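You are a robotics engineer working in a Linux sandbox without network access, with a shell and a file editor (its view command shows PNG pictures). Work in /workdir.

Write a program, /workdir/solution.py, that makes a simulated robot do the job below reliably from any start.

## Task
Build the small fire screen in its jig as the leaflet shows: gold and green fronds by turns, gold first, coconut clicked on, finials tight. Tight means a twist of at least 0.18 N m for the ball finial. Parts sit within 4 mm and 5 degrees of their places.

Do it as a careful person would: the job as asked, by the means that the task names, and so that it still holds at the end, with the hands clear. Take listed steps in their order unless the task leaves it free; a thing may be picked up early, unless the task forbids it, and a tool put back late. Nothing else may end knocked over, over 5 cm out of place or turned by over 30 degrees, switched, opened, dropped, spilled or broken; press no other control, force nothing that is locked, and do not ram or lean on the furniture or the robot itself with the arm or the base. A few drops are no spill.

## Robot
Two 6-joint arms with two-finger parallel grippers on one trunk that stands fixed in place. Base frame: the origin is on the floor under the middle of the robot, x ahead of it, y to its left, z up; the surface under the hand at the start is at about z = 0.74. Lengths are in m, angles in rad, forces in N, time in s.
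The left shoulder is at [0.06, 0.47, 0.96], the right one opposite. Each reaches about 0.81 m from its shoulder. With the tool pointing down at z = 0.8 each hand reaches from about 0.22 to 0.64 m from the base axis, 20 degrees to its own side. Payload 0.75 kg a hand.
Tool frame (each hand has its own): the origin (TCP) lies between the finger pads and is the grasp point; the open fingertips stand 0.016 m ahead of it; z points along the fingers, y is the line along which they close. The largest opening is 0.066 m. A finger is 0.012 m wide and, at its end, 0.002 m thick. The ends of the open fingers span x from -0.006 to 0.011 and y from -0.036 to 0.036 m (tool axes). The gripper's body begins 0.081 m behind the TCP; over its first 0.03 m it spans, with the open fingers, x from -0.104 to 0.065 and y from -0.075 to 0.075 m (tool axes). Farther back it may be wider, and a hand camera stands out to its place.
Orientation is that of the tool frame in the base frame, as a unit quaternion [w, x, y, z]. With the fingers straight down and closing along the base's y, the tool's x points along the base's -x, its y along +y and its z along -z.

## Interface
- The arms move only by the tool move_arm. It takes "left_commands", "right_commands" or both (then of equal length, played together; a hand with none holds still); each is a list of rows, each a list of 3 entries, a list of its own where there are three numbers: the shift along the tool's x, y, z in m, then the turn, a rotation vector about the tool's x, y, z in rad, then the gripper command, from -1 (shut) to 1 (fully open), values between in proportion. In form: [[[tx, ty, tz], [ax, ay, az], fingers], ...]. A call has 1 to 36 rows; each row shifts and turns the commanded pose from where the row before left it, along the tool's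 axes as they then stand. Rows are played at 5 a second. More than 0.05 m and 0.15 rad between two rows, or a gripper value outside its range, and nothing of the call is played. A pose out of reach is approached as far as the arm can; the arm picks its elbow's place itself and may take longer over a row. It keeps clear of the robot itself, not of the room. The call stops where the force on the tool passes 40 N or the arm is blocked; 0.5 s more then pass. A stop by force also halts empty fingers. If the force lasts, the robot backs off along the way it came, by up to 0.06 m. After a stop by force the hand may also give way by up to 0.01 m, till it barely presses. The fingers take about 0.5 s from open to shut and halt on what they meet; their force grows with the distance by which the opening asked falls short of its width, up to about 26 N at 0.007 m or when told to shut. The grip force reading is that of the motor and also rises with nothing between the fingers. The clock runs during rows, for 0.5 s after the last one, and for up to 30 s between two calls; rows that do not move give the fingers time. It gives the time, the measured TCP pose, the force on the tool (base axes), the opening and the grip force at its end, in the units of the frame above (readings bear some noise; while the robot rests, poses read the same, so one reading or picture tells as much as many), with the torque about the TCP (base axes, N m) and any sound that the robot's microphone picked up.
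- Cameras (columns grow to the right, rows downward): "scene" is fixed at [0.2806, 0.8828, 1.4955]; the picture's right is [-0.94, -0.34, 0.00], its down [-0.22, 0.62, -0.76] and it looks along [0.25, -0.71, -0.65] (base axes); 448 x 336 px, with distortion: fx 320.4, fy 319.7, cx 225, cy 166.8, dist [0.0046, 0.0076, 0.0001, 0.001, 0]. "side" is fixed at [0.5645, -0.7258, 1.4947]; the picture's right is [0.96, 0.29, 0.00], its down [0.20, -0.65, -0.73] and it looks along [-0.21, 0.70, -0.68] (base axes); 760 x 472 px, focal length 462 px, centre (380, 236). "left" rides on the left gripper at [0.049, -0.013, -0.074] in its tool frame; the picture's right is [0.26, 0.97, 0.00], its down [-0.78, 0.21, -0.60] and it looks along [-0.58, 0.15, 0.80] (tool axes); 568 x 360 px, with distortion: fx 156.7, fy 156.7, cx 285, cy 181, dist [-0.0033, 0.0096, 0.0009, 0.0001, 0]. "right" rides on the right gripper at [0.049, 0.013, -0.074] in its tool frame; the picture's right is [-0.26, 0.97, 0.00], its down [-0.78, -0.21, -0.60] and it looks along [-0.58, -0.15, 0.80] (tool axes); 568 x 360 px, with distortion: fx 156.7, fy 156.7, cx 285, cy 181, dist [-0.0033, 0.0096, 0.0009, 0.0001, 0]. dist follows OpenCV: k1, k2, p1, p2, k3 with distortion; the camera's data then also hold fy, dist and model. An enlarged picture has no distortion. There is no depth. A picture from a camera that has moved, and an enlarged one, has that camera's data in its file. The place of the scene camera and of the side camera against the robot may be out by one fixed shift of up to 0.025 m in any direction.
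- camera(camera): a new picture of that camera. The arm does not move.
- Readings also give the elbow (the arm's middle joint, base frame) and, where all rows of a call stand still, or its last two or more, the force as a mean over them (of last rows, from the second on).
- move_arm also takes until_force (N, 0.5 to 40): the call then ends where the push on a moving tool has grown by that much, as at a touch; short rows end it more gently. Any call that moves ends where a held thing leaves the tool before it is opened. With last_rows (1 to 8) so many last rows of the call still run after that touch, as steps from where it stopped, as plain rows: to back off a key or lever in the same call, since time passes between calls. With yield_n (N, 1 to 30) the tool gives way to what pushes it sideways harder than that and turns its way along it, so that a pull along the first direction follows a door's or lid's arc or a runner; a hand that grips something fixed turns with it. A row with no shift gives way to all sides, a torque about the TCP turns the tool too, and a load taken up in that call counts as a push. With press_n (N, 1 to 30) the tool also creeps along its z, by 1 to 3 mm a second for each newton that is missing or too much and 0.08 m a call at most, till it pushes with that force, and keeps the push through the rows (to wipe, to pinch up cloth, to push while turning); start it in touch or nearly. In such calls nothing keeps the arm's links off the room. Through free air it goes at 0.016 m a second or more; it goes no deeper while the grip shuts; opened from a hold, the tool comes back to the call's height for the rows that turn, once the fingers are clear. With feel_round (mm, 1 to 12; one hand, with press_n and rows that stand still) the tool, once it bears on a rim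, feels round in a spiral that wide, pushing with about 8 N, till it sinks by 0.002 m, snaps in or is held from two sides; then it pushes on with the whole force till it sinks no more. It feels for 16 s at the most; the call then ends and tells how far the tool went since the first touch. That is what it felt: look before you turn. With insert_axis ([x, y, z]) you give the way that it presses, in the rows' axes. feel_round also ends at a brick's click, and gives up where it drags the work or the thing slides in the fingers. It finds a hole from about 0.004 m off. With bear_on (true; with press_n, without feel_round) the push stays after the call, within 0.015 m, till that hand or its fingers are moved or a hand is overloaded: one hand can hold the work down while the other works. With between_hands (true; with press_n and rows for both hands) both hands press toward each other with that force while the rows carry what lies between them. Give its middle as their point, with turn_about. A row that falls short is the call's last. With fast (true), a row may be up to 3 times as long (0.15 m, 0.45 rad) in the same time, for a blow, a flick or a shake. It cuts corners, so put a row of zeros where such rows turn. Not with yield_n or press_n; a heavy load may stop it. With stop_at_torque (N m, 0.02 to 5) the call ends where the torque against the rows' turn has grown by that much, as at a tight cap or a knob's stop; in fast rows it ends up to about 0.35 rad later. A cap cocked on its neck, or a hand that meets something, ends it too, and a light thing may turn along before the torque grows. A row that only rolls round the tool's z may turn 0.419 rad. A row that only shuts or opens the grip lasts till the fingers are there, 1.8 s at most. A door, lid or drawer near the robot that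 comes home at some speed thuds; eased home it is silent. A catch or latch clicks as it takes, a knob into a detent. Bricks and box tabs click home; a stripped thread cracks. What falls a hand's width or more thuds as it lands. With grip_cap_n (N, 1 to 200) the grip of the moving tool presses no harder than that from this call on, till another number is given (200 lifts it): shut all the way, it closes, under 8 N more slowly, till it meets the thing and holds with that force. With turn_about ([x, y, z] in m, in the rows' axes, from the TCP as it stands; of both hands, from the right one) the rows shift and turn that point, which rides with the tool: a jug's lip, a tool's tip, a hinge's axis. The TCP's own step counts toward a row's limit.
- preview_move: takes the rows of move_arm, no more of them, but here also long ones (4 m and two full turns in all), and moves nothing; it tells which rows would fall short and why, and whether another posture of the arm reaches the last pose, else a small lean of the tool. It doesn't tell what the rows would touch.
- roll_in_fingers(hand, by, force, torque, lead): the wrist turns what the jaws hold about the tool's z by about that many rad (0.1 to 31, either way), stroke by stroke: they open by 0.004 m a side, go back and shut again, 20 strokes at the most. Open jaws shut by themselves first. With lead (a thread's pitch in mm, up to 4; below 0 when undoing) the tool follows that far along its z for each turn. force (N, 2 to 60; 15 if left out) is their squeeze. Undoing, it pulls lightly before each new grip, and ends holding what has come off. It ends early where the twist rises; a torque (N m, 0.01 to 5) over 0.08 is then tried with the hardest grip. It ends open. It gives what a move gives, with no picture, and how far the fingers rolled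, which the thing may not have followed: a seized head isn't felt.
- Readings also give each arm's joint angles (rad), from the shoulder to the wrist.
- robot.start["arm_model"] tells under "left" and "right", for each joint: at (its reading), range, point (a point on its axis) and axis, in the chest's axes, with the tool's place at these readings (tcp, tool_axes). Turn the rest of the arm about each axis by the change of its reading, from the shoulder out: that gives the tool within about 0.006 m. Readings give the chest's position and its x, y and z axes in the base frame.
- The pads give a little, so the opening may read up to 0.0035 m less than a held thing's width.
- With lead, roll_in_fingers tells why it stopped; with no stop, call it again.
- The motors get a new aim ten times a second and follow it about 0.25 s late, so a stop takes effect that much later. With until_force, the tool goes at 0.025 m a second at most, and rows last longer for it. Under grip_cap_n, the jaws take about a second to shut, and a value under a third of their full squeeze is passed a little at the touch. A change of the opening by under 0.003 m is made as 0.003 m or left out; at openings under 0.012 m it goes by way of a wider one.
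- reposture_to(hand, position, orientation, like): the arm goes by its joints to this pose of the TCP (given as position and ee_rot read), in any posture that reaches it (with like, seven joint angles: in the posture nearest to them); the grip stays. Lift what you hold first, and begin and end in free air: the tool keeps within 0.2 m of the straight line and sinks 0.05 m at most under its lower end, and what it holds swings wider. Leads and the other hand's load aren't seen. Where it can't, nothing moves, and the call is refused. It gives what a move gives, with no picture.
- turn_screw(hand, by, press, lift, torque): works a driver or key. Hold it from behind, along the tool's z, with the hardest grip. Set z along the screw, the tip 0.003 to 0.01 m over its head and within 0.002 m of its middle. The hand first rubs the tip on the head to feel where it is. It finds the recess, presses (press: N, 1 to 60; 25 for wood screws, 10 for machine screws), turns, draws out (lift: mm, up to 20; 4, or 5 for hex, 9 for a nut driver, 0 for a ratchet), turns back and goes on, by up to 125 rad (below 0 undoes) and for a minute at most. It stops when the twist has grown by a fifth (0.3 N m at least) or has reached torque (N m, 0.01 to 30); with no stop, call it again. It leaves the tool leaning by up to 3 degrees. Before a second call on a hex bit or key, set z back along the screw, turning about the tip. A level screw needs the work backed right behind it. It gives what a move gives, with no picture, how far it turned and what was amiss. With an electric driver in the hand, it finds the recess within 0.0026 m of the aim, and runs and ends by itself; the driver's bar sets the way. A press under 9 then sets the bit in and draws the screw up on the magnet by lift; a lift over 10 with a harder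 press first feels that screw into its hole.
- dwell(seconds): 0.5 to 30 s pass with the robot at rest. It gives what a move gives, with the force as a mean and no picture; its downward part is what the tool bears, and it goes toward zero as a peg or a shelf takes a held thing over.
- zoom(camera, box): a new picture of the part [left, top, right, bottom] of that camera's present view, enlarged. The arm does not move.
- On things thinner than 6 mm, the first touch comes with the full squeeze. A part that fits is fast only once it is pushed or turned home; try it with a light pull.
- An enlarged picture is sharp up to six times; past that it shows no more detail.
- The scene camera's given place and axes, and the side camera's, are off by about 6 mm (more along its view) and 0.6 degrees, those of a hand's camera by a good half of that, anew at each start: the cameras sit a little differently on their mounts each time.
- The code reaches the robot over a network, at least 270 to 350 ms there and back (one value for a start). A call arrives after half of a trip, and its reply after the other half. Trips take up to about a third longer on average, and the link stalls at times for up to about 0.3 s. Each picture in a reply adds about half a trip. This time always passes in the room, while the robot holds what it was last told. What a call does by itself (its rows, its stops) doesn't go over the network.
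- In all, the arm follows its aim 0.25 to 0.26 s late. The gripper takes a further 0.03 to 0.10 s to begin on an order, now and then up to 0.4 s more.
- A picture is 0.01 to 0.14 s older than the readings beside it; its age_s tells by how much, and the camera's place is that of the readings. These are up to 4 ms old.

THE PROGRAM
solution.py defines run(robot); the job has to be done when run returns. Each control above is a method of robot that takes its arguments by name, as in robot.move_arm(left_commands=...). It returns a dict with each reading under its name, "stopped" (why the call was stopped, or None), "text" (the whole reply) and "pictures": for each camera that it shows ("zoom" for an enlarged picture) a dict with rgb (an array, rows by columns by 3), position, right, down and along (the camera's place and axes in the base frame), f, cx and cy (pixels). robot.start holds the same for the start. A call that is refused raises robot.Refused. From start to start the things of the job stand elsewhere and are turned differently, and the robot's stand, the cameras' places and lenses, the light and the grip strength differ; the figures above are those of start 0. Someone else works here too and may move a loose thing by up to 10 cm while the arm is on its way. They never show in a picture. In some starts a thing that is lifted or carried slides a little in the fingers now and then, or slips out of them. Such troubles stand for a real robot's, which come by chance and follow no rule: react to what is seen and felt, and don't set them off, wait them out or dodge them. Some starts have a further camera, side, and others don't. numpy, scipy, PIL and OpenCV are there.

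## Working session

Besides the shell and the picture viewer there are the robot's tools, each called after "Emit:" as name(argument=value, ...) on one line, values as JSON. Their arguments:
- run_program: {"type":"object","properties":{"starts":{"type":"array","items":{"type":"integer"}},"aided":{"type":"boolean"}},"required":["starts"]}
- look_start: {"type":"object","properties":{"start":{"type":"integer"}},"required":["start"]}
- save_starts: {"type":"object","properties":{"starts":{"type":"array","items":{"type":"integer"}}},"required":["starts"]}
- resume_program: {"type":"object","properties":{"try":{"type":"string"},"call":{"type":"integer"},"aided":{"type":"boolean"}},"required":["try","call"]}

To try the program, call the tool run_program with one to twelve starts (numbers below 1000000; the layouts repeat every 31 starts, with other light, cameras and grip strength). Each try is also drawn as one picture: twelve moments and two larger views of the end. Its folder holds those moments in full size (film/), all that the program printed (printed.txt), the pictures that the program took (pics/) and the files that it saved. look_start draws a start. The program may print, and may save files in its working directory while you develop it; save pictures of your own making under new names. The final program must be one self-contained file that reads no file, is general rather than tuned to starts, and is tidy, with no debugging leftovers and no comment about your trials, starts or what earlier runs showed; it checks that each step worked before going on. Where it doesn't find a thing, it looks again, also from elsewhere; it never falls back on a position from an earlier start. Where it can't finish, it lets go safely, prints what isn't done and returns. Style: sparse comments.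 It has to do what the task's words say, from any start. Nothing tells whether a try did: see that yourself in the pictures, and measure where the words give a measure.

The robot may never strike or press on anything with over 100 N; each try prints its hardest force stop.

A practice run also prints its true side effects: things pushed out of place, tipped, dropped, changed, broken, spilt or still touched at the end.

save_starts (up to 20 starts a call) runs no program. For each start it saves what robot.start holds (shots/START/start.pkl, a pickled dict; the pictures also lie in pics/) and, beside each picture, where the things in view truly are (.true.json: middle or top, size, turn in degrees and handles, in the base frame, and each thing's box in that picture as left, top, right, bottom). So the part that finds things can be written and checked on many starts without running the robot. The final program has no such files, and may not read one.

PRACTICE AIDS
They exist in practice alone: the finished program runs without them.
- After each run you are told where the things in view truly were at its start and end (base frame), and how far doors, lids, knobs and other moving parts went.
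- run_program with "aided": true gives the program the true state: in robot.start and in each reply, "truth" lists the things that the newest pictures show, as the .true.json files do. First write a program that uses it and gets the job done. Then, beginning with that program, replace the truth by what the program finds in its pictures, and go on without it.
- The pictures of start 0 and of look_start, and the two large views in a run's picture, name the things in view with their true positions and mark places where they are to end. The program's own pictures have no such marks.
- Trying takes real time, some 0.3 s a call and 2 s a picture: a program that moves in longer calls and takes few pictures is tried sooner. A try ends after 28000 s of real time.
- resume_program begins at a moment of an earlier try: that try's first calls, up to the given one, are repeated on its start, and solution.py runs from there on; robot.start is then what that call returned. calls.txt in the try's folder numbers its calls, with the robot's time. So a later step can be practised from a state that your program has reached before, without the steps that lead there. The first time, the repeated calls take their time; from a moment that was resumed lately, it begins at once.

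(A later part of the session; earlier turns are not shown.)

```bash
cd /workdir; cat src/g_plan.py
```

```text
# ---------------------------------------------------------------- planning

BACK_OFF = 45 * MM
PIVOT_TORQUE = np.array([0.3, 0.08, 0.3])  # N m that the pads bear about the tool's axes
ROOM = Shape(room_shape())
TABLE_EDGE = -0.28  # from the middle of the jig
FINGER_COVER = Cover(FINGERS[0], lambda X: 3.5 * MM - 0.08 * X[:, 2])
PALM_COVER = Cover(PALM, lambda X: 9 * MM + 0.1 * np.maximum(-0.11 - X[:, 2], 0))
PAD_POINTS = np.array([(2.5 + 0.07 * z + s * (10 - 0.27 * z), 0.092 * (15.5 - z), z)
                       for z in (15, 11, 6, 0, -7, -15, -25, -36, -48) for s in np.linspace(-1, 1, 5)]) * MM
HAND_HULL = np.concatenate([PALM.corners[ConvexHull(PALM.corners).vertices], FINGERS[0].corners[FINGERS[0].corners[:, 2] > 0]])


class Trouble(Exception):
    """A move could not be planned or did not work out."""
    setback = 0


class Lost(Trouble):
    """A part is nowhere to be seen."""
    setback = 7


def opening_for(width):
    return np.maximum(width + 11 * MM, 17 * MM)


def hand_balls(opening):
    """Balls round hands of these openings, in the tool's frame."""
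    finger = FINGER_COVER.centres + np.multiply.outer(opening, EY / 2)[..., None, :]
    palm = np.broadcast_to(PALM_COVER.centres, finger.shape[:-2] + PALM_COVER.centres.shape)
    return np.concatenate([finger, finger * (1, -1, 1), palm], -2), np.concatenate([FINGER_COVER.radii] * 2 + [PALM_COVER.radii])


def arm_balls(upper, fore):
    line = np.linspace(0.04, FOREARM, 7)[:, None] * EZ
    return np.concatenate([apply(upper, line[3:]), apply(fore, line)], -2), np.full(11, 0.05)


def gap(solids, X, radii, limit):
    """Least clearance, up to limit, of each set of balls along the first axis."""
    flat, radii = X.reshape(-1, 3), np.broadcast_to(radii, X.shape[:-1]).ravel()
    least, pad = radii + limit, radii.max() + limit
    low, high = flat.min(0) - pad, flat.max(0) + pad
    for shape, M, _ in solids:
        middle, half = apply(M, shape.middle), np.abs(M[:3, :3]) @ shape.half
        if (middle - half < high).all() and (middle + half > low).all():
            i = np.flatnonzero((flat[:, 2] - least < middle[2] + half[2]) & (np.abs(flat[:, 1] - middle[1]) < half[1] + least))
            least[i] = shape.distance(apply(inv(M), flat[i]), least[i])
    return (least - radii).reshape(len(X), -1).min(1)


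def hand_gap(solids, T, opening, limit):
    """Least clearance of each open hand over its row of poses, by surface points and corners where its balls come close."""
    clear, spread = np.full(len(T), limit), pose(p=np.outer(opening, EY / 2))[:, None]
    corners = KDTree(np.concatenate([apply(M, shape.corners) for shape, M, _ in solids]), balanced_tree=False)
    for cover, M in ((PALM_COVER, T), (FINGER_COVER, T @ spread), (FINGER_COVER, T @ np.diag([1, -1, 1, 1]) @ spread)):
        X = apply(M, cover.centres)
        coarse = gap(solids, X.reshape(-1, 1, 3), np.resize(cover.radii, (X.size // 3, 1)), limit).reshape(X.shape[:-1])
        hopeful = (clear > -3 * MM) & (coarse.min((1, 2)) > -0.013)
        i, j, k = np.nonzero((coarse < 0.6 * limit) & hopeful[:, None, None])
        if len(i):
            nearest = apply(inv(M)[i, j], corners.data[corners.query(X[i, j, k], [1])[1]])
            coarse[i, j, k] = np.minimum(gap(solids, apply(M[i, j], cover.members[k]), cover.grain, limit),
                                         gap([(cover.shape, np.eye(4), 0)], nearest, cover.grain, limit))
        clear = np.minimum(clear, coarse.min((1, 2)))
    return clear


def above_table(poses, G):
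    """For each grasp and each pose of its part, whether the hand stays off the table."""
    return np.all([(G[:, :3] @ (*X, 1)) @ poses[:, 2, :3].T + poses[:, 2, 3] > TABLE_Z for X in HAND_HULL], 0)


def strain(weight, lever, T):
    """How hard a weight at this lever, given in the tool's frame, twists the pads; 1 is all that they bear."""
    return np.sum((weight * cross(lever, T[..., 2, :3]) / PIVOT_TORQUE) ** 2, -1)


def crowding(clearance):
    return np.where(clearance > 0, 4 * np.exp(-clearance / (2 * MM)), np.inf)


def elbowing(givers, takers):
    """A rough cost of how close the two hands come, for each pair of grips."""
    axis, girth = np.outer([0.005, -0.04, -0.09], EZ), np.array([0.007, 0.024, 0.04])
    distance = cdist(*(apply(grips.pose, axis).reshape(-1, 3) for grips in (givers, takers)))
    room = (distance.reshape(len(givers), 3, len(takers), 3) / (girth[:, None, None] + girth)).min((1, 3))
    cost = 6 / np.maximum(room, 1) ** 3 + 12 * np.exp(-cdist(givers.point, takers.point) / 0.02)
    return np.where((room > 1) & (givers.arm[:, None] != takers.arm), cost, np.inf)


def soft_least(costs):
    return -np.logaddexp.reduce(-costs, axis=1)


def hands_apart(width, takers, widths):
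    """Cost of hands at these poses in the frame of another, which holds something of this width and then backs off."""
    giver = [(shape, shift(y=side * opening / 2, z=-back * BACK_OFF), 0) for shape, side in zip(FINGERS + [PALM], (1, -1, 0))
             for opening, back in ((width, 0), (opening_for(width), 0), (opening_for(width), 0.7))]
    T = np.stack([takers @ shift(z=-k * BACK_OFF) for k in (0, 0.4, 1)], 1)
    return crowding((hand_gap(giver, T, opening_for(widths), 0.016) - 3 * MM) / 2)


class Station:
    """What it costs each grip to take or leave a part at each of some poses; clearances are checked on demand."""

    def __init__(self, planner, part, grips, poses, way, solids):
        self.planner, self.part, self.grips, self.poses, self.way, self.solids = planner, part, grips, poses, way, solids
        shape = len(grips), len(poses)
        self.cost, self.q, self.checked = np.full(shape, np.inf), np.zeros(shape + (6,)), np.zeros(shape, bool)
        wrists = np.swapaxes(apply(poses, grips.pose[:, :3, 3] - HAND * grips.pose[:, :3, 2]), 0, 1)
        above, mark = above_table(poses, grips.pose), np.zeros(shape)
        for k, arm in enumerate(planner.arms):
            g, i = np.nonzero((grips.arm == k)[:, None] & (norm(wrists - arm.shoulder) < 0.61) & above)
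            T = poses[i] @ grips.pose[g]
            lever = ((part.balance - grips.point[g])[:, None] @ grips.pose[g, :3, :3])[:, 0]
            mark[g, i] = np.sum(T * np.sqrt(np.arange(2, 18)).reshape(4, 4), (1, 2)) + k
            for bend in (1, -1):
                q = arm.solve(T, bend)
                j = np.flatnonzero(leeway(q) > 0.04)
                others = arm.solve(self.sweep(T[j])[:, 3:], bend)
                free = np.minimum(leeway(q[j]), leeway(others).min(1))
                swing = np.abs(np.diff(np.insert(others, 1, q[j], 1), axis=1)).max((1, 2))
                cost = 3 * np.exp(-free / 0.12) + swing ** 2 + 0.05 * np.abs(q[j][:, [3, 5]]).sum(1) + (bend < 0)
                cost += 3 * strain(part.weight, lever[j], T[j]) + 6 * np.maximum(q[j, 2] - 2.5, 0)
                cost += 3 * np.clip(shoulder_load(q[j], part.weight, lever[j]) - LIFT_LIMIT + 0.4, 0, 0.8)
                better = (free > 0.04) & (swing < 1.3) & (cost < self.cost[g[j], i[j]])
                j = j[better]
                self.cost[g[j], i[j]], self.q[g[j], i[j]] = cost[better], q[j]
        self.twin = np.unique(mark.round(8), return_inverse=True)[1].reshape(shape)

    def sweep(self, T):
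        """Tool poses: at the part, three on the way back from it, then along the part's way."""
        backs = [T @ shift(z=-k * BACK_OFF) for k in (0, 0.25, 0.6, 1)]
        return np.stack(backs + [step @ T for step in self.way], 1)

    def check(self, g, i):
        """Adds the cost of tight clearances, also to entries with the same tool pose; true if the first had it already."""
        done, new = self.checked[g[0], i[0]], ~self.checked[g, i] & np.isfinite(self.cost[g, i])
        if new.any():
            twins, first = np.unique(self.twin[g[new], i[new]], return_index=True)
            g, i = g[new][first], i[new][first]
            grips, extra = self.grips[g], np.zeros(self.twin.max() + 1)
            clear = hand_gap(self.solids, self.sweep(self.poses[i] @ grips.pose), grips.width + 7 * MM, 0.011)
            for k, arm in enumerate(self.planner.arms):
                j = grips.arm == k
                if j.any():
                    clear[j] = np.minimum(clear[j], gap(self.solids, *arm_balls(*arm.links(self.q[g[j], i[j]])[:2]), 0.012))
            itself, pads = [(self.part.shape, np.eye(4), 0)], PAD_POINTS + np.outer(grips.width, EY / 2)[:, None]
            own = hand_gap(itself, self.sweep(grips.pose)[:, :4], opening_for(grips.width), 0.004)
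            berth = self.part.cocks * np.clip(0.2 * (-2 * MM - PAD_POINTS[:, 2]), 0, 4 * MM)
            pinch = gap(itself, apply(grips.pose, np.concatenate([pads, pads * (1, -1, 1)], 1)), np.tile(berth, 2), 0.001)
            extra[twins] = crowding(0.7 * (clear + self.planner.daring))
            extra[twins] += np.where(grips.taken, 0, np.where(pinch > -0.7 * MM, crowding(own) - 0.5, np.inf))
            self.cost += extra[self.twin]
            self.checked |= extra[self.twin] > 0
        return done

    def guarded(self, surcharge):
        return self.cost + surcharge * ~self.checked

    def best(self, g):
        return g, self.cost[g].argmin(-1)

    def variety(self, count, bias=0):
        """Some good grips that differ from each other."""
        bias = bias + self.grips.cost + 1.5 * np.log(self.planner.rng.random(len(self.grips)))
        for _ in range(25):
            total = bias + self.cost.min(1)
            g, i = self.best(np.argsort(total)[:min(count, np.isfinite(total).sum())])
            new = ~self.checked[g, i]
            if not new.any():
                break
            self.check(g[new], i[new])
        return g[self.checked[g, i] & np.isfinite(self.cost[g, i])]


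class Leg:
    """One grip on a part, from where it is taken to where it is left."""

    def __init__(self, kind, source, g, goal, h, i):
        self.kind, self.grip, self.arm = kind, goal.grips[h], goal.planner.arms[goal.grips.arm[h]]
        self.q_from, self.way_out = source.q[g], source.way
        self.q_to, self.target, self.way_in = goal.q[h, i], goal.poses[i], goal.way


def upward(height):
    return pose(p=np.outer(np.linspace(0, height, int(height / 0.03) + 2)[1:], EZ))


class Planner:
    def __init__(self, scene, arms):
        self.scene, self.arms, self.rng, self.daring = scene, arms, scene.rng, 0.0

    def solids(self, *left_out):
        return as_solids([b for b in self.scene.known() if b not in left_out]) + [(ROOM, np.eye(4), 0)]

    def grips(self, part):
        """The part's grasps for either arm; for a held part, the first is the grip that it is in."""
        tables = [Rows(**vars(part.grasps), arm=np.full(len(part.grasps), k), taken=np.zeros(len(part.grasps), bool))
                  for k in range(2)]
        grips = Rows.join([tables[0][:1]] + tables)
        for k, arm in enumerate(self.arms):
            if arm.held is part:
                grips.pose[0], grips.width[0], grips.arm[0], grips.taken[0] = inv(part.local), arm.grip.width, k, True
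                grips.point[0] = apply(inv(arm.grip.pose @ part.local), arm.grip.point)
                grips.cost[0], grips.firm[0] = 0, arm.grip.firm
        for G in part.shunned:
            D = inv(G) @ grips.pose[1:]
            grips.cost[1:] += 3 * np.exp(-norm(rotvec(D)) / 0.4 - norm(D[:, :3, 3]) / 0.02)
        return grips

    def opening(self, part, T, width):
        """As wide an opening as there is room for round a part."""
        openings, poses = np.linspace(opening_for(width), width + 7 * MM, 3), [T @ shift(z=-k * BACK_OFF) for k in (0, 0.3)]
        clear = hand_gap(self.solids(part), np.array([poses] * 3), openings, 0.009)
        return openings[np.argmax(np.minimum(clear, (openings - width) / 2) + 0.1 * openings)]

    def way_out(self, part, solids):
        """Shifts that lift a part clear; one that lies under something is first drawn sideways."""
        if part.parent is not self.scene.ground:
            return upward(part.sunk + 12 * MM)
        X = apply(part.pose, part.shape.surface(300)[0])
        sideways = [0 * EZ] + [rz(a) @ EX * d for d in (0.015, 0.03, 0.05, 0.08) for a in np.arange(12) * np.pi / 6]
        ways = np.array([[*np.linspace(h * EZ, h * EZ + s, 5), *np.linspace(h * EZ + s, 0.07 * EZ + s, 7)[1:]]
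                         for s in sideways for h in (0.004, 0.012, 0.024)])
        if gap(solids, X + ways[0][:, None], 0, 0.004).min() > 2 * MM:
            return upward(0.03)
        clear = gap(solids, X[::2] + ways.reshape(-1, 1, 3), 0, 0.004).reshape(len(ways), -1)
        return pose(p=ways[np.argmin(np.sum((0.004 - clear) ** 2, 1) + 3e-4 * norm(ways[:, -1, :2]))][::2])

    def unhindered(self, part, spots, coming):
        """Resting poses at those spots where the table, the jig or a rack has room."""
        jig, M = self.scene.jig, part.resting_poses(self.rng, len(spots))
        M[:, :2, 3] = spots - M[:, :2, :3] @ part.shape.middle
        M = M[part.rests_well(M)]
        X = apply(M, part.dots)
        local, floor = apply(inv(jig.pose), X), np.full(len(M), TABLE_Z)
        inside = ((local[..., 0] > TABLE_EDGE + 0.02) & (np.abs(local[..., 1]) < 0.6)).all(1)
        for board in self.scene.known():
            if board is jig or 'rack' in board.name:
                local, low, high = apply(inv(board.pose), X)[..., :2], board.shape.low[0], board.shape.high[0]
                floor[((local > low[:2] + 5 * MM) & (local < high[:2] - 5 * MM)).all((1, 2))] += high[2]
        M[:, 2, 3] = floor - (M[:, 2, :3] @ part.shape.corners.T).min(1)
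        X = apply(M, part.dots)
        raised = np.concatenate([X[..., :2], np.maximum(X[..., 2:], floor[:, None, None] + 0.018)], -1)
        clear = np.minimum(gap(self.solids(part), raised, 0, 0.02), gap(coming, X, 0.04, 0.02))
        return M[inside & (clear > 0.015)]

    def free_poses(self, part, coming, count=300):
        """Resting poses clear of what is there and what is coming; where they are scarce, more are sought next to them."""
        rng = self.rng
        spots = self.scene.jig.pose[:2, 3] + rng.triangular((-0.3, -0.6), (-0.2, -0.1), (0.15, 0.6), (5000, 2))
        M = self.unhindered(part, spots, coming)
        if 0 < len(M) < count:
            spots = rng.normal(rng.choice(apply(M, part.shape.middle[None])[:, 0, :2], 5000), 0.012)
            M = np.concatenate([M, self.unhindered(part, spots, coming)])
        return M[:count]

    def meeting_poses(self, part, count=500):
        """Poses in the free air between the arms and over the table; a part that is already held there comes first."""
        edge = self.scene.jig.pose[0, 3] + TABLE_EDGE
        middle = self.rng.uniform((edge + 0.07 * (part.weight < 3), -0.15, 0.92), (edge + 0.2, 0.2, 1.16), (count, 3))
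        poses = pose(Rotation.random(count, self.rng).as_matrix(), middle) @ pose(p=-part.balance)
        if norm(middle - part.middle).min() < 0.06 and any(arm.held is part for arm in self.arms):
            poses[0] = part.pose
        return poses[gap(self.solids(part), apply(poses, part.cover.centres), part.cover.radii, 0.03) > 0.025]

    def relay(self, kind, source, goal, poses):
        """The cheapest two legs by way of one of the poses: handed over there, or laid down and taken anew."""
        grips, handed = source.grips, kind == 'hand over'
        bar = np.where(above_table(poses[:60], grips.pose).any(1), 0, np.inf)
        a = source.variety(50, bar)
        b = goal.variety(100, soft_least(elbowing(grips, grips[a])) if handed else bar)
        if min(len(a), len(b)) == 0:
            return np.inf, []
        middle = Station(self, source.part, grips[np.concatenate([a, b])], poses, upward(0.025), goal.solids)
        pair = (grips.cost + source.cost.min(1))[a, None] + (grips.cost + goal.cost.min(1))[b]
        between, doubtful = inv(grips.pose[a])[:, None] @ grips.pose[b], np.full(pair.shape, handed)
        if handed:
            middle.cost[:, 1:] += 3 * np.allclose(poses[0], source.part.pose)
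            pair += elbowing(grips[a], grips[b])
        for k in range(30):
            cost = middle.guarded(0.03 * k * k).astype(np.float32)
            total = np.float32(pair + 0.03 * k * k * doubtful)[..., None] + cost[:len(a), None] + cost[len(a):]
            total = total.reshape(-1, len(poses))
            best, i = np.argsort(total.min(1))[:25], np.argsort(total.min(0))[:25]
            best, i = np.append(best, total[:, i].argmin(0)), np.append(total[best].argmin(1), i)
            g, h = np.unravel_index(best, pair.shape)
            if np.isinf(total[best[0], i[0]]):
                break
            settled = middle.check(g, i) & middle.check(h + len(a), i) & ~doubtful[g[0], h[0]]
            for width in set(grips.width[a[g[doubtful[g, h]]]]):
                j = doubtful[g, h] & (grips.width[a[g]] == width)
                pair[g[j], h[j]] += hands_apart(width, between[g[j], h[j]], grips.width[b[h[j]]])
            doubtful[g, h] = False
            if settled:
                first = Leg(kind, source, source.best(a[g[0]]), middle, g[0], i[0])
                second = Leg('fit', middle, (h[0] + len(a), i[0]), goal, *goal.best(b[h[0]]))
                if not handed or self.arms_apart(first, second):
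                    return total[best[0], i[0]] + (4 if handed else source.part.laying_cost), [first, second]
                middle.cost[:, i[0]] += 1
        return np.inf, []

    def detour(self, source, goal, spots):
        """A first step where two legs do not suffice: the part is laid down in the open or passed to the other hand."""
        part, grips = source.part, source.grips
        cost, legs = self.relay('lay down', source, source, spots) if np.isfinite(part.laying_cost) else (np.inf, [])
        if not legs:
            anywhere = Station(self, part, grips, self.meeting_poses(part, 20), upward(0.01), source.solids)
            ends = goal.variety(30)
            anywhere.cost += soft_least(elbowing(grips, grips[ends]) + (grips.cost + goal.cost.min(1))[ends])[:, None]
            anywhere.cost[~grips.firm] = np.inf
            cost, legs = self.relay('hand over', source, anywhere, self.meeting_poses(part))
        for leg in legs[1:]:
            leg.kind = 'keep'
        return cost + 15, legs

    def arms_apart(self, first, second):
        giver, taker = first.arm.links(first.q_to), second.arm.links(second.q_from)
        return all(gap([(LINK, one[1], 0), (PALM, one[2], 0)], *arm_balls(other[0][None], other[1][None]), 0.05) > 0.04
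                   for one, other in ((giver, taker), (taker, giver)))

    def source(self, part, solids, lifting=True):
        grips = self.grips(part)
        held = grips.taken[0]
        way = self.way_out(part, solids) if lifting and not held else upward(4 * MM)
        source = Station(self, part, grips, part.pose[None], way, solids)
        if held:
            source.cost[:, 0], source.checked[:] = np.where(grips.taken, 0, np.inf), True
        elif part.cocks and lifting and isinstance(part.parent, Body):
            source.cost[norm(grips.point[:, :2]) > 0.015] += 100 if part.shunned else 20  # lifted by its blade, it tends to lock
            source.cost[~grips.firm] = np.inf
        return source

    def aside(self, part, coming):
        """The legs of laying a part down away from the coming solids."""
        source = self.source(part, self.solids(part))
        legs = self.detour(source, source, self.free_poses(part, coming))[1]
        note('aside', part.name, [describe(leg) for leg in legs[:1]], [leg.target[:3, 3] for leg in legs[:1]])  #dev
        return legs

    def legs(self, part, seat, coming=(), going=()):
        """Cost and legs of bringing a part to a seat, once the coming solids are there and the going parts are not."""
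        targets, way = seat.resumed(part) if seat.bears(part) else (seat.targets(), seat.way())
        source = self.source(part, [*self.solids(part, *going), *coming], not seat.bears(part))
        grips, plans = source.grips, [(np.inf, [])]
        goal = Station(self, part, grips, targets, way, source.solids)
        goal.cost += np.where(grips.firm[:, None], tilt_of(inv(targets[0]) @ targets) / DEG, np.inf)
        goal.cost += 5 * (part.weight > 3) * np.exp(-leeway(goal.q) / 0.25)
        long_way_round = np.abs((goal.q - source.q)[..., 3::2].sum(-1)) > 3.3
        goal.cost += long_way_round * (part.weight * norm(part.balance - grips.point)[:, None] / PIVOT_TORQUE[1]) ** 2
        for k in range(40):
            taking, leaving = source.guarded(0.01 * k * k), goal.guarded(0.01 * k * k)
            total = grips.cost + taking[:, 0] + leaving.min(1)
            g = np.argsort(total)[:min(50 + 5 * k, np.isfinite(total).sum())]
            if len(g) == 0:
                break
            i = leaving[g].argmin(1)
            if source.check(*source.best(g)) & goal.check(g, i):
                plans.append((total[g[0]], [Leg('fit', source, source.best(g[0]), goal, g[0], i[0])]))
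                break
        if plans[-1][0] > (60 if part.weight > 3 else 9) and not seat.bears(part):
            spots = self.free_poses(part, coming)
            plans.append(self.relay('hand over', source, goal, self.meeting_poses(part)))
            if min(cost for cost, _ in plans) > part.laying_cost + 4 < np.inf:
                plans.append(self.relay('lay down', source, goal, spots))
            if min(cost for cost, _ in plans) > 80 and np.isfinite(goal.cost).any():
                plans.append(self.detour(source, goal, spots))
        note('plan', part.name, np.array([c for c, _ in plans[1:]]), [describe(leg) for leg in min(plans, key=lambda plan: plan[0])[1]])  #dev
        return min(plans, key=lambda plan: plan[0])

    def route(self, arm, goal, opening):
        """Corners of a clear path in joint space; the wrist straightens only in free air, as a move of its own."""
        other, held = self.arms[1 - self.arms.index(arm)], arm.held
        solids = self.solids(held) + as_solids(other.solids)
        X, radii = hand_balls(opening)
        carried = len(X)
        if held:
            X, radii = np.concatenate([X, apply(held.local, held.cover.centres)]), np.concatenate([radii, held.cover.radii])

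        def twist(q):
            if not held:
                return np.zeros(len(q))
            return strain(held.weight, held.local[:3, :3] @ (held.balance - arm.grip.point), arm.links(q)[2])

        def clearance(q):
            upper, fore, tool = arm.links(q)
            Y, (limbs, thickness) = apply(tool, X), arm_balls(upper, fore)
            clear = gap(solids, np.concatenate([Y, limbs], 1), np.concatenate([radii, thickness]), 0.02)
            own = np.concatenate([apply(inv(upper), Y), apply(inv(fore), Y[:, carried:])], 1)
            return np.minimum(clear, gap([(LINK, np.eye(4), 0)], own, 0, 0.02))

        def sweep(a, b):
            return norm(apply(arm.links(a)[2], X[::6]) - apply(arm.links(b)[2], X[::6])).max(-1)

        def passable(q):
            wanted = np.min([c - 1.5 * MM + 0.08 * sweep(q, end) for c, end in zip(tight, ends)], 0)
            return (clearance(q) > np.minimum(wanted, 0.016)) & (twist(q) < max(twist(ends).max(), 0.4) + count / 60)

        def open_edge(a, b):
            line = np.linspace(a, b, 5)
            line = np.linspace(a, b, int(4 * sweep(line[1:], line[:-1]).max() / 0.015) + 4)[1:-1]
            return passable(line[1::5]).all() and passable(line).all()

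        ends = np.array([arm.q, goal])
        tight, rng, count = clearance(ends), self.rng, 24
        if arm.q[4] * goal[4] > 0 and open_edge(*ends):
            return list(ends)
        for count in (24, 60, 120):
            side = rng.integers(2, size=count)
            moves = rng.uniform((-0.7, -0.5, 0), (0.3, 0.5, 1), (count, 3)) * rng.uniform(0.03, 0.3, (count, 1))
            side[:8], moves[:8] = [0, 1] * 4, np.outer(np.repeat([0.03, 0.07, 0.13, 0.22], 2), EZ)
            share = np.where(np.arange(count) < 0.7 * count, side, rng.random(count))
            along = np.array([blend(*arm.links(ends)[2], t) for t in share])
            raised = arm.solve(pose(p=moves) @ along, np.sign(ends[side, 4]))
            mix = rng.random((count, 1)) + 0.25 * rng.normal(size=(count, 6))
            between = mix * ends[0] + (1 - mix) * ends[1] + rng.normal(size=(count, 6)) * count / 200
            between[:, 1:3] += rng.uniform((-0.9, 0), (-0.1, 0.6), (count, 2))
            flips = between[:count // 3 * (arm.q[4] * goal[4] < 0)] * (1, 1, 1, 1, 0, 1)
            nodes = np.concatenate([raised, between] + [flips + (0, 0, 0, 0, bend, 0) for bend in (0.25, -0.25)])
            nodes = np.concatenate([ends, nodes[(leeway(nodes) > 0.03) & passable(nodes)]])
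            change = np.abs(nodes[:, None] - nodes)
            length = norm(change * (2, 2, 2, 1, 1, 0.7)) + 0.2
            length[(np.outer(nodes[:, 4], nodes[:, 4]) < 0) & (np.delete(change, 4, -1).max(-1) > 0)] = np.inf
            length += 50 * (arm.overloaded(nodes) & (nodes[:, 1, None] < nodes[:, 1]))
            cleared = set()
            for _ in range(3 * count):
                distance, before = dijkstra(length, indices=1, return_predecessors=True)
                if np.isinf(distance[0]):
                    break
                path = [0]
                while path[-1] != 1:
                    path.append(before[path[-1]])
                for i, j in zip(path, path[1:]):
                    if (i, j) not in cleared and not open_edge(nodes[i], nodes[j]):
                        length[i, j] = length[j, i] = np.inf
                        length[[i, j]] += 0.15
                        break
                    cleared.add((i, j))
                else:
                    return list(nodes[path])
        raise Trouble(f'no clear path for the {arm.name} arm')
```

```bash
cd /workdir; for d in runs/018_*; do echo $d $(stat -c %y $d/log.txt | cut -c12-19) $(stat -c %y $d/calls.txt | cut -c12-19) $(tail -1 $d/log.txt | cut -c1-90); done; ls runs/018_start124 | grep -v look_ | grep -v ck_ | head -20; ls runs/018_start124/pics | wc -l; ls runs/018_start124/pics | head -5; head -8 runs/018_start124/calls.txt | cut -c1-300; free -m; df -h /workdir | tail -1
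```

```text
runs/018_start124 10:31:43 00:00:00 [994 2178s c132] END []
runs/018_start125 09:30:46 00:00:00 [325 558s c58] ===== arching green frond call 325
runs/018_start126 10:56:35 00:00:00 [1217 2741s c276] END []
runs/018_start127 11:04:51 00:00:00 [1287 2825s c168] END []
runs/018_start129 12:11:22 00:00:00 [2157 4415s c341] END []
runs/018_start130 10:58:52 00:00:00 [1312 2859s c141] END []
runs/018_start131 09:47:57 00:00:00 [588 1083s c105] END ['upright']
runs/018_start134 10:36:28 00:00:00 [1067 2308s c151] END []
runs/018_start135 10:40:08 00:00:00 [1082 2392s c142] END []
runs/018_start139 11:06:49 00:00:00 [1268 2853s c132] END []
runs/018_start145 09:57:08 00:00:00 [650 1272s c240] END ['finial']
runs/018_start152 10:44:42 00:00:00 [1195 2580s c148] END []
calls.pkl
calls.txt
film
film.png
log.txt
pics
printed.txt
solution.py
track.pkl
776
000_left.json
000_left.png
000_right.json
000_right.png
000_scene.json
1 1.9 s move_arm
2 3.9 s move_arm
3 4.3 s zoom
4 4.8 s zoom
5 10.2 s move_arm
6 10.5 s zoom
7 11.0 s zoom
8 15.4 s move_arm
               total        used        free      shared  buff/cache   available
Mem:            3984         398        3127          13         725        3585
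Swap:              0           0           0
/dev/vda        252G   13G   69G  16% /
```

```bash
cd /workdir; cat src/i_motion.py src/k_fitting.py
```

```text
# ---------------------------------------------------------------- moving

def aim(place, heading, pitch, roll=0):
    return pose(rz(heading * DEG) @ ry(np.pi - pitch * DEG) @ rz(roll * DEG), place)


def lookouts(side):
    """Tool poses from which a hand's camera covers its half of the table; the last one is where it rests."""
    return [aim((0.30, 0.20 * side, 1.15), -20 * side, 20), aim((0.50, 0.30 * side, 1.15), -20 * side, 20, 140 * side),
            aim((0.46, 0.56 * side, 1.12), -60 * side, 25), aim((0.36, 0.55 * side, 1.15), 0, 15),
            aim((0.24, 0.36 * side, 1.10), -45 * side, 45)]


def apart(A, B):
    """Distance and angle between two poses."""
    D = inv(A) @ B
    return norm(D[:3, 3]), norm(rotvec(D))


class Motion:
    def __init__(self, robot, planner):
        self.robot, self.planner, self.arms, self.heard = robot, planner, planner.arms, ''

    def call(self, control, **arguments):
        try:
            reply = control(**arguments)
        except self.robot.Refused as refusal:
            raise Trouble(f'a move was refused: {refusal}')
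        for arm in self.arms:
            arm.read(reply)
            if arm.held and arm.width < max(1.5 * MM, arm.grip.firm * (arm.grip.width - 0.017)):
                arm.held.attach(self.planner.scene.ground, 0)
                arm.held.found, arm.held, reply['stopped'] = False, None, f'the {arm.held.name} slipped out'
        self.heard += reply['text']
        return reply

    def play(self, paths, opening=None, **options):
        """Plays joint paths of one or both arms; the fingers go to the opening halfway through."""
        count = max(map(len, paths.values()))
        for first in range(0, count, 36):
            steps, rows = range(first, min(first + 36, count)), {}
            for arm, path in paths.items():
                openings = [arm.opening if opening is None or k < count // 2 else opening for k in steps]
                rows[arm.name + '_commands'] = arm.rows([path[min(k, len(path) - 1)] for k in steps], openings)
            reply = self.call(self.robot.move_arm, **rows, **options)
            if reply['stopped']:
                for arm in paths:
                    arm.push = np.zeros(6)
                    arm.settle(1)
                if options and 'torque' in reply['stopped']:
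                    break
                raise Trouble(f'a move was stopped: {reply["stopped"]}')
        track(paths, reply)  #dev
        return reply

    def sweep(self, goals, trust=0.5):
        """Takes both arms straight to these joint angles, high above the table."""
        self.play({arm: paced([arm.q, q], 0.04) for arm, q in zip(self.arms, goals)})
        for arm in self.arms:
            arm.settle(trust)

    def travel(self, arm, T, bend=1, opening=None):
        goal, path = arm.solve(T, np.sign(bend)), []
        if leeway(goal) < -0.02:
            raise Trouble(f'the {arm.name} arm does not reach')
        corners = self.planner.route(arm, goal, max(arm.width, opening or 0))
        for a, b in zip(corners, corners[1:]):
            if a[4] * b[4] > 0:
                path += paced([a, b], 0.03 if arm.held else 0.04)
                continue
            if path:
                self.play({arm: path})
            M, path = arm_links(b)[2], [b]
            self.call(self.robot.reposture_to, hand=arm.name, position=(M[:3, 3] + arm.shoulder).tolist(),
                      orientation=np.roll(Rotation.from_matrix(M[:3, :3]).as_quat(), 1).tolist(),
                      like=np.insert(b * arm.signs, 2, 0).tolist())
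            arm.settle(1)
        self.play({arm: path}, opening)
        note('travel', arm.name, len(corners), len(path), miss(arm.tool.pose, T), arm.q)  #dev
        arm.settle(0.35)

    def line(self, arm, poses, pace):
        steps, last = [], arm.tool.pose
        for T in poses:
            distance, angle = apart(last, T)
            count = int(max(distance / pace, angle / min(0.11, 10 * pace))) + 1
            steps += [blend(last, T, (k + 1) / count) for k in range(count)]
            last = T
        path = arm.solve(np.array(steps))
        if leeway(path).min() < -0.09 or np.abs(np.diff([arm.q, *path], axis=0)).max() > 0.8:
            raise Trouble(f'the {arm.name} arm cannot follow a straight line')
        return [*path, path[-1]]

    def glide(self, arm, poses, pace=0.012, push=0.0, **options):
        """Moves the tool along straight lines through these poses, pushing upward by so many newtons."""
        path = self.line(arm, poses, pace)
        arm.push[5] = push
        reply = self.play({arm: path}, **options)
        arm.push[5] = 0
        note('  glide', push, miss(arm.tool.pose, poses[-1]), np.array(reply[arm.name + '_wrist_force']), np.array(reply[arm.name + '_wrist_torque']), sounds(reply))  #dev
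        return reply

    def home_in(self, arm, goal, point=np.zeros(3)):
        """Brings a point that rides on the free tool close to where it is with the tool at goal()."""
        for k in range(3):
            T = goal()
            if norm(apply(arm.tool.pose, point) - apply(T, point)) < 1.8 * MM and apart(arm.tool.pose, T)[1] < 1.5 * DEG:
                return
            self.glide(arm, [T])
            if apart(arm.tool.pose, T)[0] > 6 * MM and k:
                return
            arm.settle(0.5)

    def set_fingers(self, arm, opening, force=FULL_GRIP):
        row, arm.opening = [[0, 0, 0], [0, 0, 0], float(2 * min(opening, WIDE_OPEN) / WIDE_OPEN - 1)], opening
        return self.call(self.robot.move_arm, grip_cap_n=force, **{arm.name + '_commands': [row, row]})

    def park(self, *arms):
        for arm in arms:
            T = lookouts(arm.side)[-1]
            if np.abs(arm.q - arm.solve(T, 1)).max() > 0.15:
                self.travel(arm, T, opening=None if arm.held else WIDE_OPEN)
# ---------------------------------------------------------------- fitting

HOVER = 3 * MM
SNUG, TIGHT = 0.12, 0.2  # N m
LEANS = np.arange(-4, 13.1, 0.25) * DEG


class Fitting:
    """Slides the part that an arm holds into its seat."""

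    def __init__(self, job, seat, leg):
        self.job, self.motion, self.seat, self.arm, self.part = job, job.motion, seat, leg.arm, leg.arm.held
        self.hosts, self.bend = [host.part for host in seat.hosts], np.sign(leg.q_to[4])
        self.spin = pose(rz(yaw_of(inv(seat.pose()) @ leg.target)))

    @property
    def height(self):
        return self.seat.misfit(self.part.pose)[0]

    def tool_for(self, M):
        """The tool pose that gives the part this pose, leaning no more than reach and an overloaded shoulder demand."""
        arm, height = self.arm, self.seat.misfit(M)[0]
        lead = self.part.lead(arm.grip, -4.5 * DEG * np.clip((self.seat.depth - height) / 0.012, 0, 1))
        T = pose(ry(-LEANS) @ M[:3, :3], M[:3, 3]) @ self.spin @ lead @ inv(self.part.local)
        q = arm.solve(T, self.bend)
        reserve = 1.5 * DEG * arm.overloaded(q[LEANS == 0]) * np.clip(height / self.seat.depth, 0, 1)
        rise = arm.overloaded(arm.q) * np.maximum(arm.q[1] - q[:, 1], 0)
        k = np.argmin(np.abs(LEANS - reserve) + 3 * rise + 3 * np.maximum(0.02 - leeway(q), 0))
        if LEANS[k]: note('    lean', round(LEANS[k] / DEG, 2), arm.overloaded(q[k]), q[k])  #dev
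        return T[k]

    def tool_at(self, height):
        return self.tool_for(self.seat.pose(height))

    def look(self, slack, count=2, around=()):
        self.job.require(self.part, slack, count, self.hosts, around)

    def seated(self, within=None):
        note('  misfit', np.array(self.seat.misfit(self.part.pose)) / (MM, MM, DEG), miss(self.part.pose, self.seat.pose() @ self.spin))  #dev
        return self.seat.fits(self.part.pose, within)

    def engaged(self):
        """Whether the part would stay on its host if let go."""
        return self.seated(self.seat.depth - 9 * MM)

    def partway(self):
        """Whether a part that has stalled is far enough in to be let go and gripped anew."""
        return self.seated(max(self.seat.depth / 2, self.seat.depth - 0.014))

    def run(self, begun):
        seat, M = self.seat, self.part.pose
        seat.visits = seat.visits + 1 if begun else 1
        (height, aside, _), turn = seat.misfit(M), apart(seat.pose() @ self.spin, M)[1]
        if not begun and (height > seat.depth + 0.03 or aside > 0.02 or turn > 15 * DEG or self.bend * self.arm.q[4] < 0):
            self.arrive()
        try:
            self.insert(begun)
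        except Trouble:
            if not (self.arm.held and self.engaged()):
                self.withdraw()
                raise
        self.finish()

    def insert(self, begun):
        for attempt in range(3):
            if attempt or not begun:
                self.hover()
            if self.enter() or self.partway():
                return
            self.withdraw()
        raise Trouble(f'the {self.part.name} does not go in')

    def withdraw(self):
        for height in np.arange(self.height, self.seat.depth + HOVER, 7 * MM) if self.arm.held else ():
            self.motion.glide(self.arm, [self.tool_at(height + 7 * MM)], 0.005, push=3)

    def arrive(self):
        seat, moves = self.seat, self.seat.approach()
        self.motion.travel(self.arm, self.tool_for(moves[-1] @ seat.pose()), self.bend)
        for stretch in [moves[2:-1], moves[:2]] if len(moves) > 1 else [moves[:0]]:
            self.look((1.5, 1), 3, [seat.pose() @ self.spin])
            if len(stretch):
                self.motion.glide(self.arm, [self.tool_for(move @ seat.pose()) for move in stretch[::-1]])
                self.arm.settle(0.35)

    def hover(self):
        arm, seat = self.arm, self.seat
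        self.motion.glide(arm, [self.tool_at(seat.depth + k * HOVER) for k in (2, 1)])
        arm.settle(0.5)
        self.look((0.5, 0.3), 2, [seat.pose(seat.depth - 0.01) @ self.spin])
        self.motion.home_in(arm, lambda: self.tool_at(seat.depth + HOVER), self.part.local[:3, 3])

    def shake(self, force):
        keyed, M = len(self.seat.spins) == len(self.hosts) == 1, self.seat.pose(self.height - MM)
        shakes = [pose(rz(3 * DEG * np.sin(1.5 * a) * keyed), 1.5 * MM * rz(a) @ EX) for a in np.linspace(0, 4 * np.pi, 13)]
        self.motion.glide(self.arm, M @ np.array(shakes + [np.eye(4)]) @ inv(M) @ self.tool_for(M), 0.005, push=-force)

    def lower(self, level, slack):
        """Lowers the part to this height, shaking it where it stalls; true if it is then seen within slack of it."""
        arm, depth, stalls = self.arm, self.seat.depth, 0
        for _ in range(14):
            before = self.height
            sunk = max(depth - before, 0)
            if stalls:
                self.shake(2 + 3 * stalls)
            else:
                T = self.tool_at(max(depth - 1.5 * sunk - 5 * MM, level))
                self.motion.glide(arm, [T], 0.005, push=-3 * (sunk > 2 * MM and level < 0.01))
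            note('  level', stalls, round(self.height * 1e3, 1))  #dev
            stalls = stalls + 1 if before - self.height < min(3 * MM, 0.5 * (before - level)) else 0
            if self.height < level + MM + 2 * MM * stalls or stalls > 1:
                self.motion.glide(arm, [self.tool_at(self.height)])
                self.look((1.5, 1))
                if self.seated(level + slack + 0.7 * MM * stalls):
                    return True
                if stalls > 2 or self.height < level:
                    break
        return False

    def enter(self):
        return self.lower(0, (1.5 + 2 * self.part.cocks) * MM)

    def release(self):
        self.part.attach(self.hosts[0], doubt(1, 0.7))
        self.arm.held, self.part.sunk, self.part.wobble = None, self.seat.depth, doubt(2 if self.part.cocks else 0.3, 0.15)

    def finish(self):
        self.release()
        self.job.let_go(self.arm, self.part)
        self.look((1 + 2 * self.part.cocks, 0.7))
        if not self.seated():
            raise Trouble(f'the {self.part.name} does not sit in its place')


class Clicking(Fitting):
    """Presses the coconut on, no harder than it takes to snap."""

    def __init__(self, job, seat, leg):
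        super().__init__(job, seat, leg)
        self.hosts += [s.part for s in job.seats if 'frond' in s.name][-3:]

    def engaged(self):
        return 'snap' in self.motion.heard or 'click' in self.motion.heard

    def partway(self):
        return False

    def arrive(self):
        self.motion.heard = ''
        super().arrive()

    def enter(self):
        if not self.engaged() and self.lower(2 * MM, 1.5 * MM):
            for force in (10, 14, 18, 22, 26):
                if not self.engaged():
                    self.motion.glide(self.arm, [self.tool_at(self.height - 0.5 * MM)] * 2, push=-force)
            self.motion.glide(self.arm, [self.tool_at(self.height)])
        return self.engaged()

    def release(self):
        super().release()
        self.part.put(self.hosts[0], self.seat.offset, doubt(0.5, 0.5))


class Standing(Fitting):
    """Stands the panel against the near wall of its channel, where it leans least."""
    bias = -3.5 * MM

    def tool_at(self, height):
        return self.tool_for(shift(np.interp(height, (0.006, 0.016), (self.bias, 0))) @ self.seat.pose(height))

    def enter(self):
        lean = tilt_of(self.tool_at(0) @ self.part.local)
        return self.lower(np.interp(lean / DEG, (4, 8, 13), (0, 0.007, 0.0095)), 1.5 * MM)

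    def finish(self):
        """Guides the panel upright between loose fingers, as the arm may only have reached by leaning it."""
        arm, motion, seat = self.arm, self.motion, self.seat
        T = shift(self.bias / 2) @ pose(rz(yaw_of(seat.pose())), seat.pose()[:3, 3]) @ self.spin @ inv(self.part.local)
        T = np.array([turn_about(-2 * lean * EY, apply(T, 6 * MM * EZ)) @ T for lean in LEANS])
        k = np.argmin(np.abs(LEANS) + 3 * np.maximum(0.03 - leeway(arm.solve(T)), 0))
        self.release()
        motion.glide(arm, [arm.tool.pose])
        motion.set_fingers(arm, 8 * MM + 0.028 * abs(LEANS[k]))
        motion.home_in(arm, lambda: T[k])
        self.part.put(self.hosts[0], seat.offset, 0)
        self.job.let_go(arm, self.part)
        panel_lean(self.job)
        if not self.seated():
            raise Trouble('the panel does not sit in its channel')


def panel_lean(job):
    """Measures how far the panel's top edge lies behind the line between the uprights."""
    panel, top = job.seat('panel').part or job.loose('panel')[0], job.seat('plain rail')
    panel.put(panel.parent, pose(rz(np.pi / 2), panel.local[:3, 3] * (0, 1, 1)), doubt((1, 0.2, 0), (2, 0.3, 1)))
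    starts = [turn_about(a * DEG * EY, panel.local[:3, 3]) for a in (0, 1.5, -1.5, 3.2, -3.2)]
    job.require(panel, (0.1, 0.3), 3, [host.part for host in top.hosts], (), starts)
    lean = apply(inv(top.pose()) @ panel.pose, 0.2 * EZ)[0]
    note('  panel lean', round(lean * 1e3, 1), 'abs', round(panel.pose[0, 2] * 200, 1), 'rail', round(panel.parent.pose[0, 2] * 200, 1), 'base', (panel.local[:3, 3] * 1e3).round(1))  #dev
    return lean


def straighten_panel(job):
    """Closes free fingertips loosely round the top edge of a panel that has tipped in its channel, so that it rocks upright."""
    motion, seat, wide, options = job.motion, job.seat('panel'), 0.04, [(np.inf, None, None)]
    edge = pose(rz(yaw_of(seat.part.parent.pose)), seat.pose()[:3, 3] + 0.194 * EZ)
    ways = itertools.product(np.linspace(-0.1, 0.1, 9), np.arange(0, 31, 3) * DEG, np.arange(145, 216, 10) * DEG, (-90, 90))
    T = edge @ np.array([pose(ry(-lean) @ rx(tilt) @ rz(roll * DEG), y * EY) for y, lean, tilt, roll in ways]) @ at(-3.5, 0, -15)
    sweeps = np.stack([T @ shift(z=-k * BACK_OFF) for k in (1, 0.4, 0)], 1)
    for arm in job.arms:
        free = leeway(arm.solve(sweeps, 1)).min(1)
        cost = np.where((free > 0.06) & (not arm.held), 10 * np.abs(T[:, 0, 2]) + 3 * np.exp(-free / 0.12), np.inf)
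        best = np.argsort(cost)[:150]
        cost = cost[best] + crowding(0.5 * hand_gap(job.planner.solids(seat.part), sweeps[best], np.full(150, wide), 0.012))
        options.append((cost.min(), arm, sweeps[best[cost.argmin()]]))
    cost, arm, sweep = min(options, key=lambda option: option[0])
    note('straighten', cost, arm and (arm.name, sweep[-1][:3, 2:].T))  #dev
    if arm:
        motion.park(job.other(arm))
        motion.travel(arm, sweep[0], 1, wide)
        panel_lean(job)
        motion.glide(arm, sweep, 0.008)
        motion.home_in(arm, lambda: sweep[-1])
        for opening in (0.022, 0.015, 8 * MM, wide):
            motion.set_fingers(arm, opening)
        motion.glide(arm, sweep[:1])


class Capping(Fitting):
    """Lowers the top rail, swerving with the uprights so that its channel catches the leaning panel."""

    def __init__(self, job, seat, leg):
        super().__init__(job, seat, leg)
        self.hosts.append(job.seat('panel').part)

    def partway(self):
        return self.engaged()

    def tool_at(self, height):
        edge = inv(self.seat.pose()) @ self.hosts[-1].pose @ at(z=200, R=rz(-np.pi / 2))
        share = np.interp(height, (0.002, 0.008, 0.016, 0.019), (0, 1, 1, 0))
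        swerve = share * edge[0, 3]
        roll = np.clip((np.clip(swerve, -3.5 * MM, 3.5 * MM) - swerve) / 0.014, -9 * DEG, 9 * DEG)
        aside = pose(rz(share * yaw_of(edge)), np.clip(swerve + 0.014 * roll, -6.5 * MM, 6.5 * MM) * EX)
        return self.tool_for(self.seat.pose(height) @ aside @ turn_about(roll * EY, 3 * MM * EZ))

    def enter(self):
        if self.height > 0.021 and not self.lower(0.019, 3 * MM):
            return False
        if abs(panel_lean(self.job)) > 5 * MM or self.height > 8 * MM:
            self.motion.glide(self.arm, [self.tool_at(0.016)], 0.003, push=3 * (self.height < 0.013))
            self.look((1.5, 1))
            self.motion.home_in(self.arm, lambda: self.tool_at(0.014), self.part.local[:3, 3])
        return self.lower(0.008, 2 * MM) and self.lower(0, 1.5 * MM)

    def finish(self):
        super().finish()
        if abs(panel_lean(self.job)) > 5 * MM:
            raise Trouble('the top rail has missed the panel')


class Screwing(Fitting):
    """Sets a finial on its thread and turns it stroke by stroke, the hand circling about the upright's axis."""
    opening = 0.05

    def arc(self, T):
        """The turns about the seat's axis that the hand can make from this pose, in clockwise order."""
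        arm, M, angles = self.arm, self.seat.pose(), np.arange(120, -121, -6) * DEG
        poses = M @ pose(rz(angles)) @ inv(M) @ T
        q, solids = arm.solve(poses, self.bend), self.job.planner.solids(self.part)
        clear = hand_gap(solids, poses[:, None], np.full(len(q), self.opening), 0.01)
        clear = np.minimum(clear, gap(solids, *arm_balls(*arm.links(q)[:2]), 0.01))
        free = leeway(arm.solve(np.array([poses, shift(z=0.02) @ poses, poses @ shift(z=-BACK_OFF)]), self.bend)).min(0)
        good = (free > 0.05) & (q[:, 2] > 0.62) & (clear > 4 * MM) & (np.abs(np.gradient(q, axis=0)).max(1) < 0.4) | (angles == 0)
        stretch = np.cumsum(~good)
        return angles[good & (stretch == stretch[angles == 0])]

    def circle(self, angles, height):
        return self.seat.pose(height) @ pose(rz(angles)) @ self.grasp

    def hover(self):
        self.grasp = self.spin @ inv(self.part.local)
        angles = self.arc(self.circle(0, 0))
        self.motion.glide(self.arm, self.circle(angles[angles >= 0][::-1], self.seat.depth + 3 * HOVER))
        self.spin = pose(rz(angles[0])) @ self.spin
        super().hover()

    def enter(self):
        for force in (3, 6):
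            if self.height > self.seat.depth:
                self.motion.glide(self.arm, [self.tool_at(self.seat.depth - 4 * MM)], 0.005)
                self.shake(force)
                self.look((1.5, 1))
        return self.seated(self.seat.depth + MM)

    def stroke(self, angles, **options):
        """Turns the finial through these angles and goes back with open fingers; gives the twist, or None after a stop."""
        arm, motion = self.arm, self.motion
        if not arm.held:
            motion.home_in(arm, lambda: self.circle(angles[0], self.height))
            motion.set_fingers(arm, 0)
        try:
            reply = motion.glide(arm, self.circle(angles, self.height), push=-4, **options)
            note('stroke', len(angles) * 6 - 6, options, round(arm.width * 1e3, 1), reply[arm.name + '_gripper_force'], reply[arm.name + '_wrist_torque'][2], bool(reply['stopped']))  #dev
        finally:
            if arm.held:
                self.release()
            motion.set_fingers(arm, self.opening)
        arm.settle(bool(reply['stopped']))
        poses = self.circle(self.angles, self.height)
        motion.glide(arm, poses[norm(rotvec(inv(poses) @ arm.tool.pose)).argmin()::-1])
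        arm.settle(0.35)
        return None if reply['stopped'] else reply[arm.name + '_wrist_torque'][2]

    def tighten(self):
        """Long strokes run the finial down. A stop makes the wrist spring back, so short strokes without one end the work."""
        idle, hard, short = [0.09], [], 0
        self.stroke(self.angles[self.angles <= 0], stop_at_torque=TIGHT)
        for k in range(int(45 * np.pi / max(np.ptp(self.angles), 1))):
            if k % 6 == 0:
                self.look((1, 1.5))
                if not self.seated(self.seat.depth + 2 * MM):
                    break
            twist = self.stroke(self.angles[:7]) if short else self.stroke(self.angles, stop_at_torque=SNUG + 0.03)
            excess = np.inf if twist is None else twist - np.median(idle)
            if excess < SNUG:
                idle, short = idle + [twist], max(short - 1, 0)
                continue
            hard, short = hard + [excess] * (short > 0), 2
            if twist and (np.sum(np.greater(hard, TIGHT)) > 1 or len(hard) > 7):
                return True
        return False

    def finish(self):
        self.grasp = self.spin @ inv(self.part.local)
        self.angles = self.arc(self.circle(0, 0))
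        tight = self.tighten()
        self.job.let_go(self.arm, self.part)
        self.look((1, 1.5))
        if not (tight and self.seated(4.5 * MM)):
            raise Trouble('the finial is not screwed down tight')


FITTINGS = {'coconut': Clicking, 'panel': Standing, 'plain rail': Capping, 'finial': Screwing}
```

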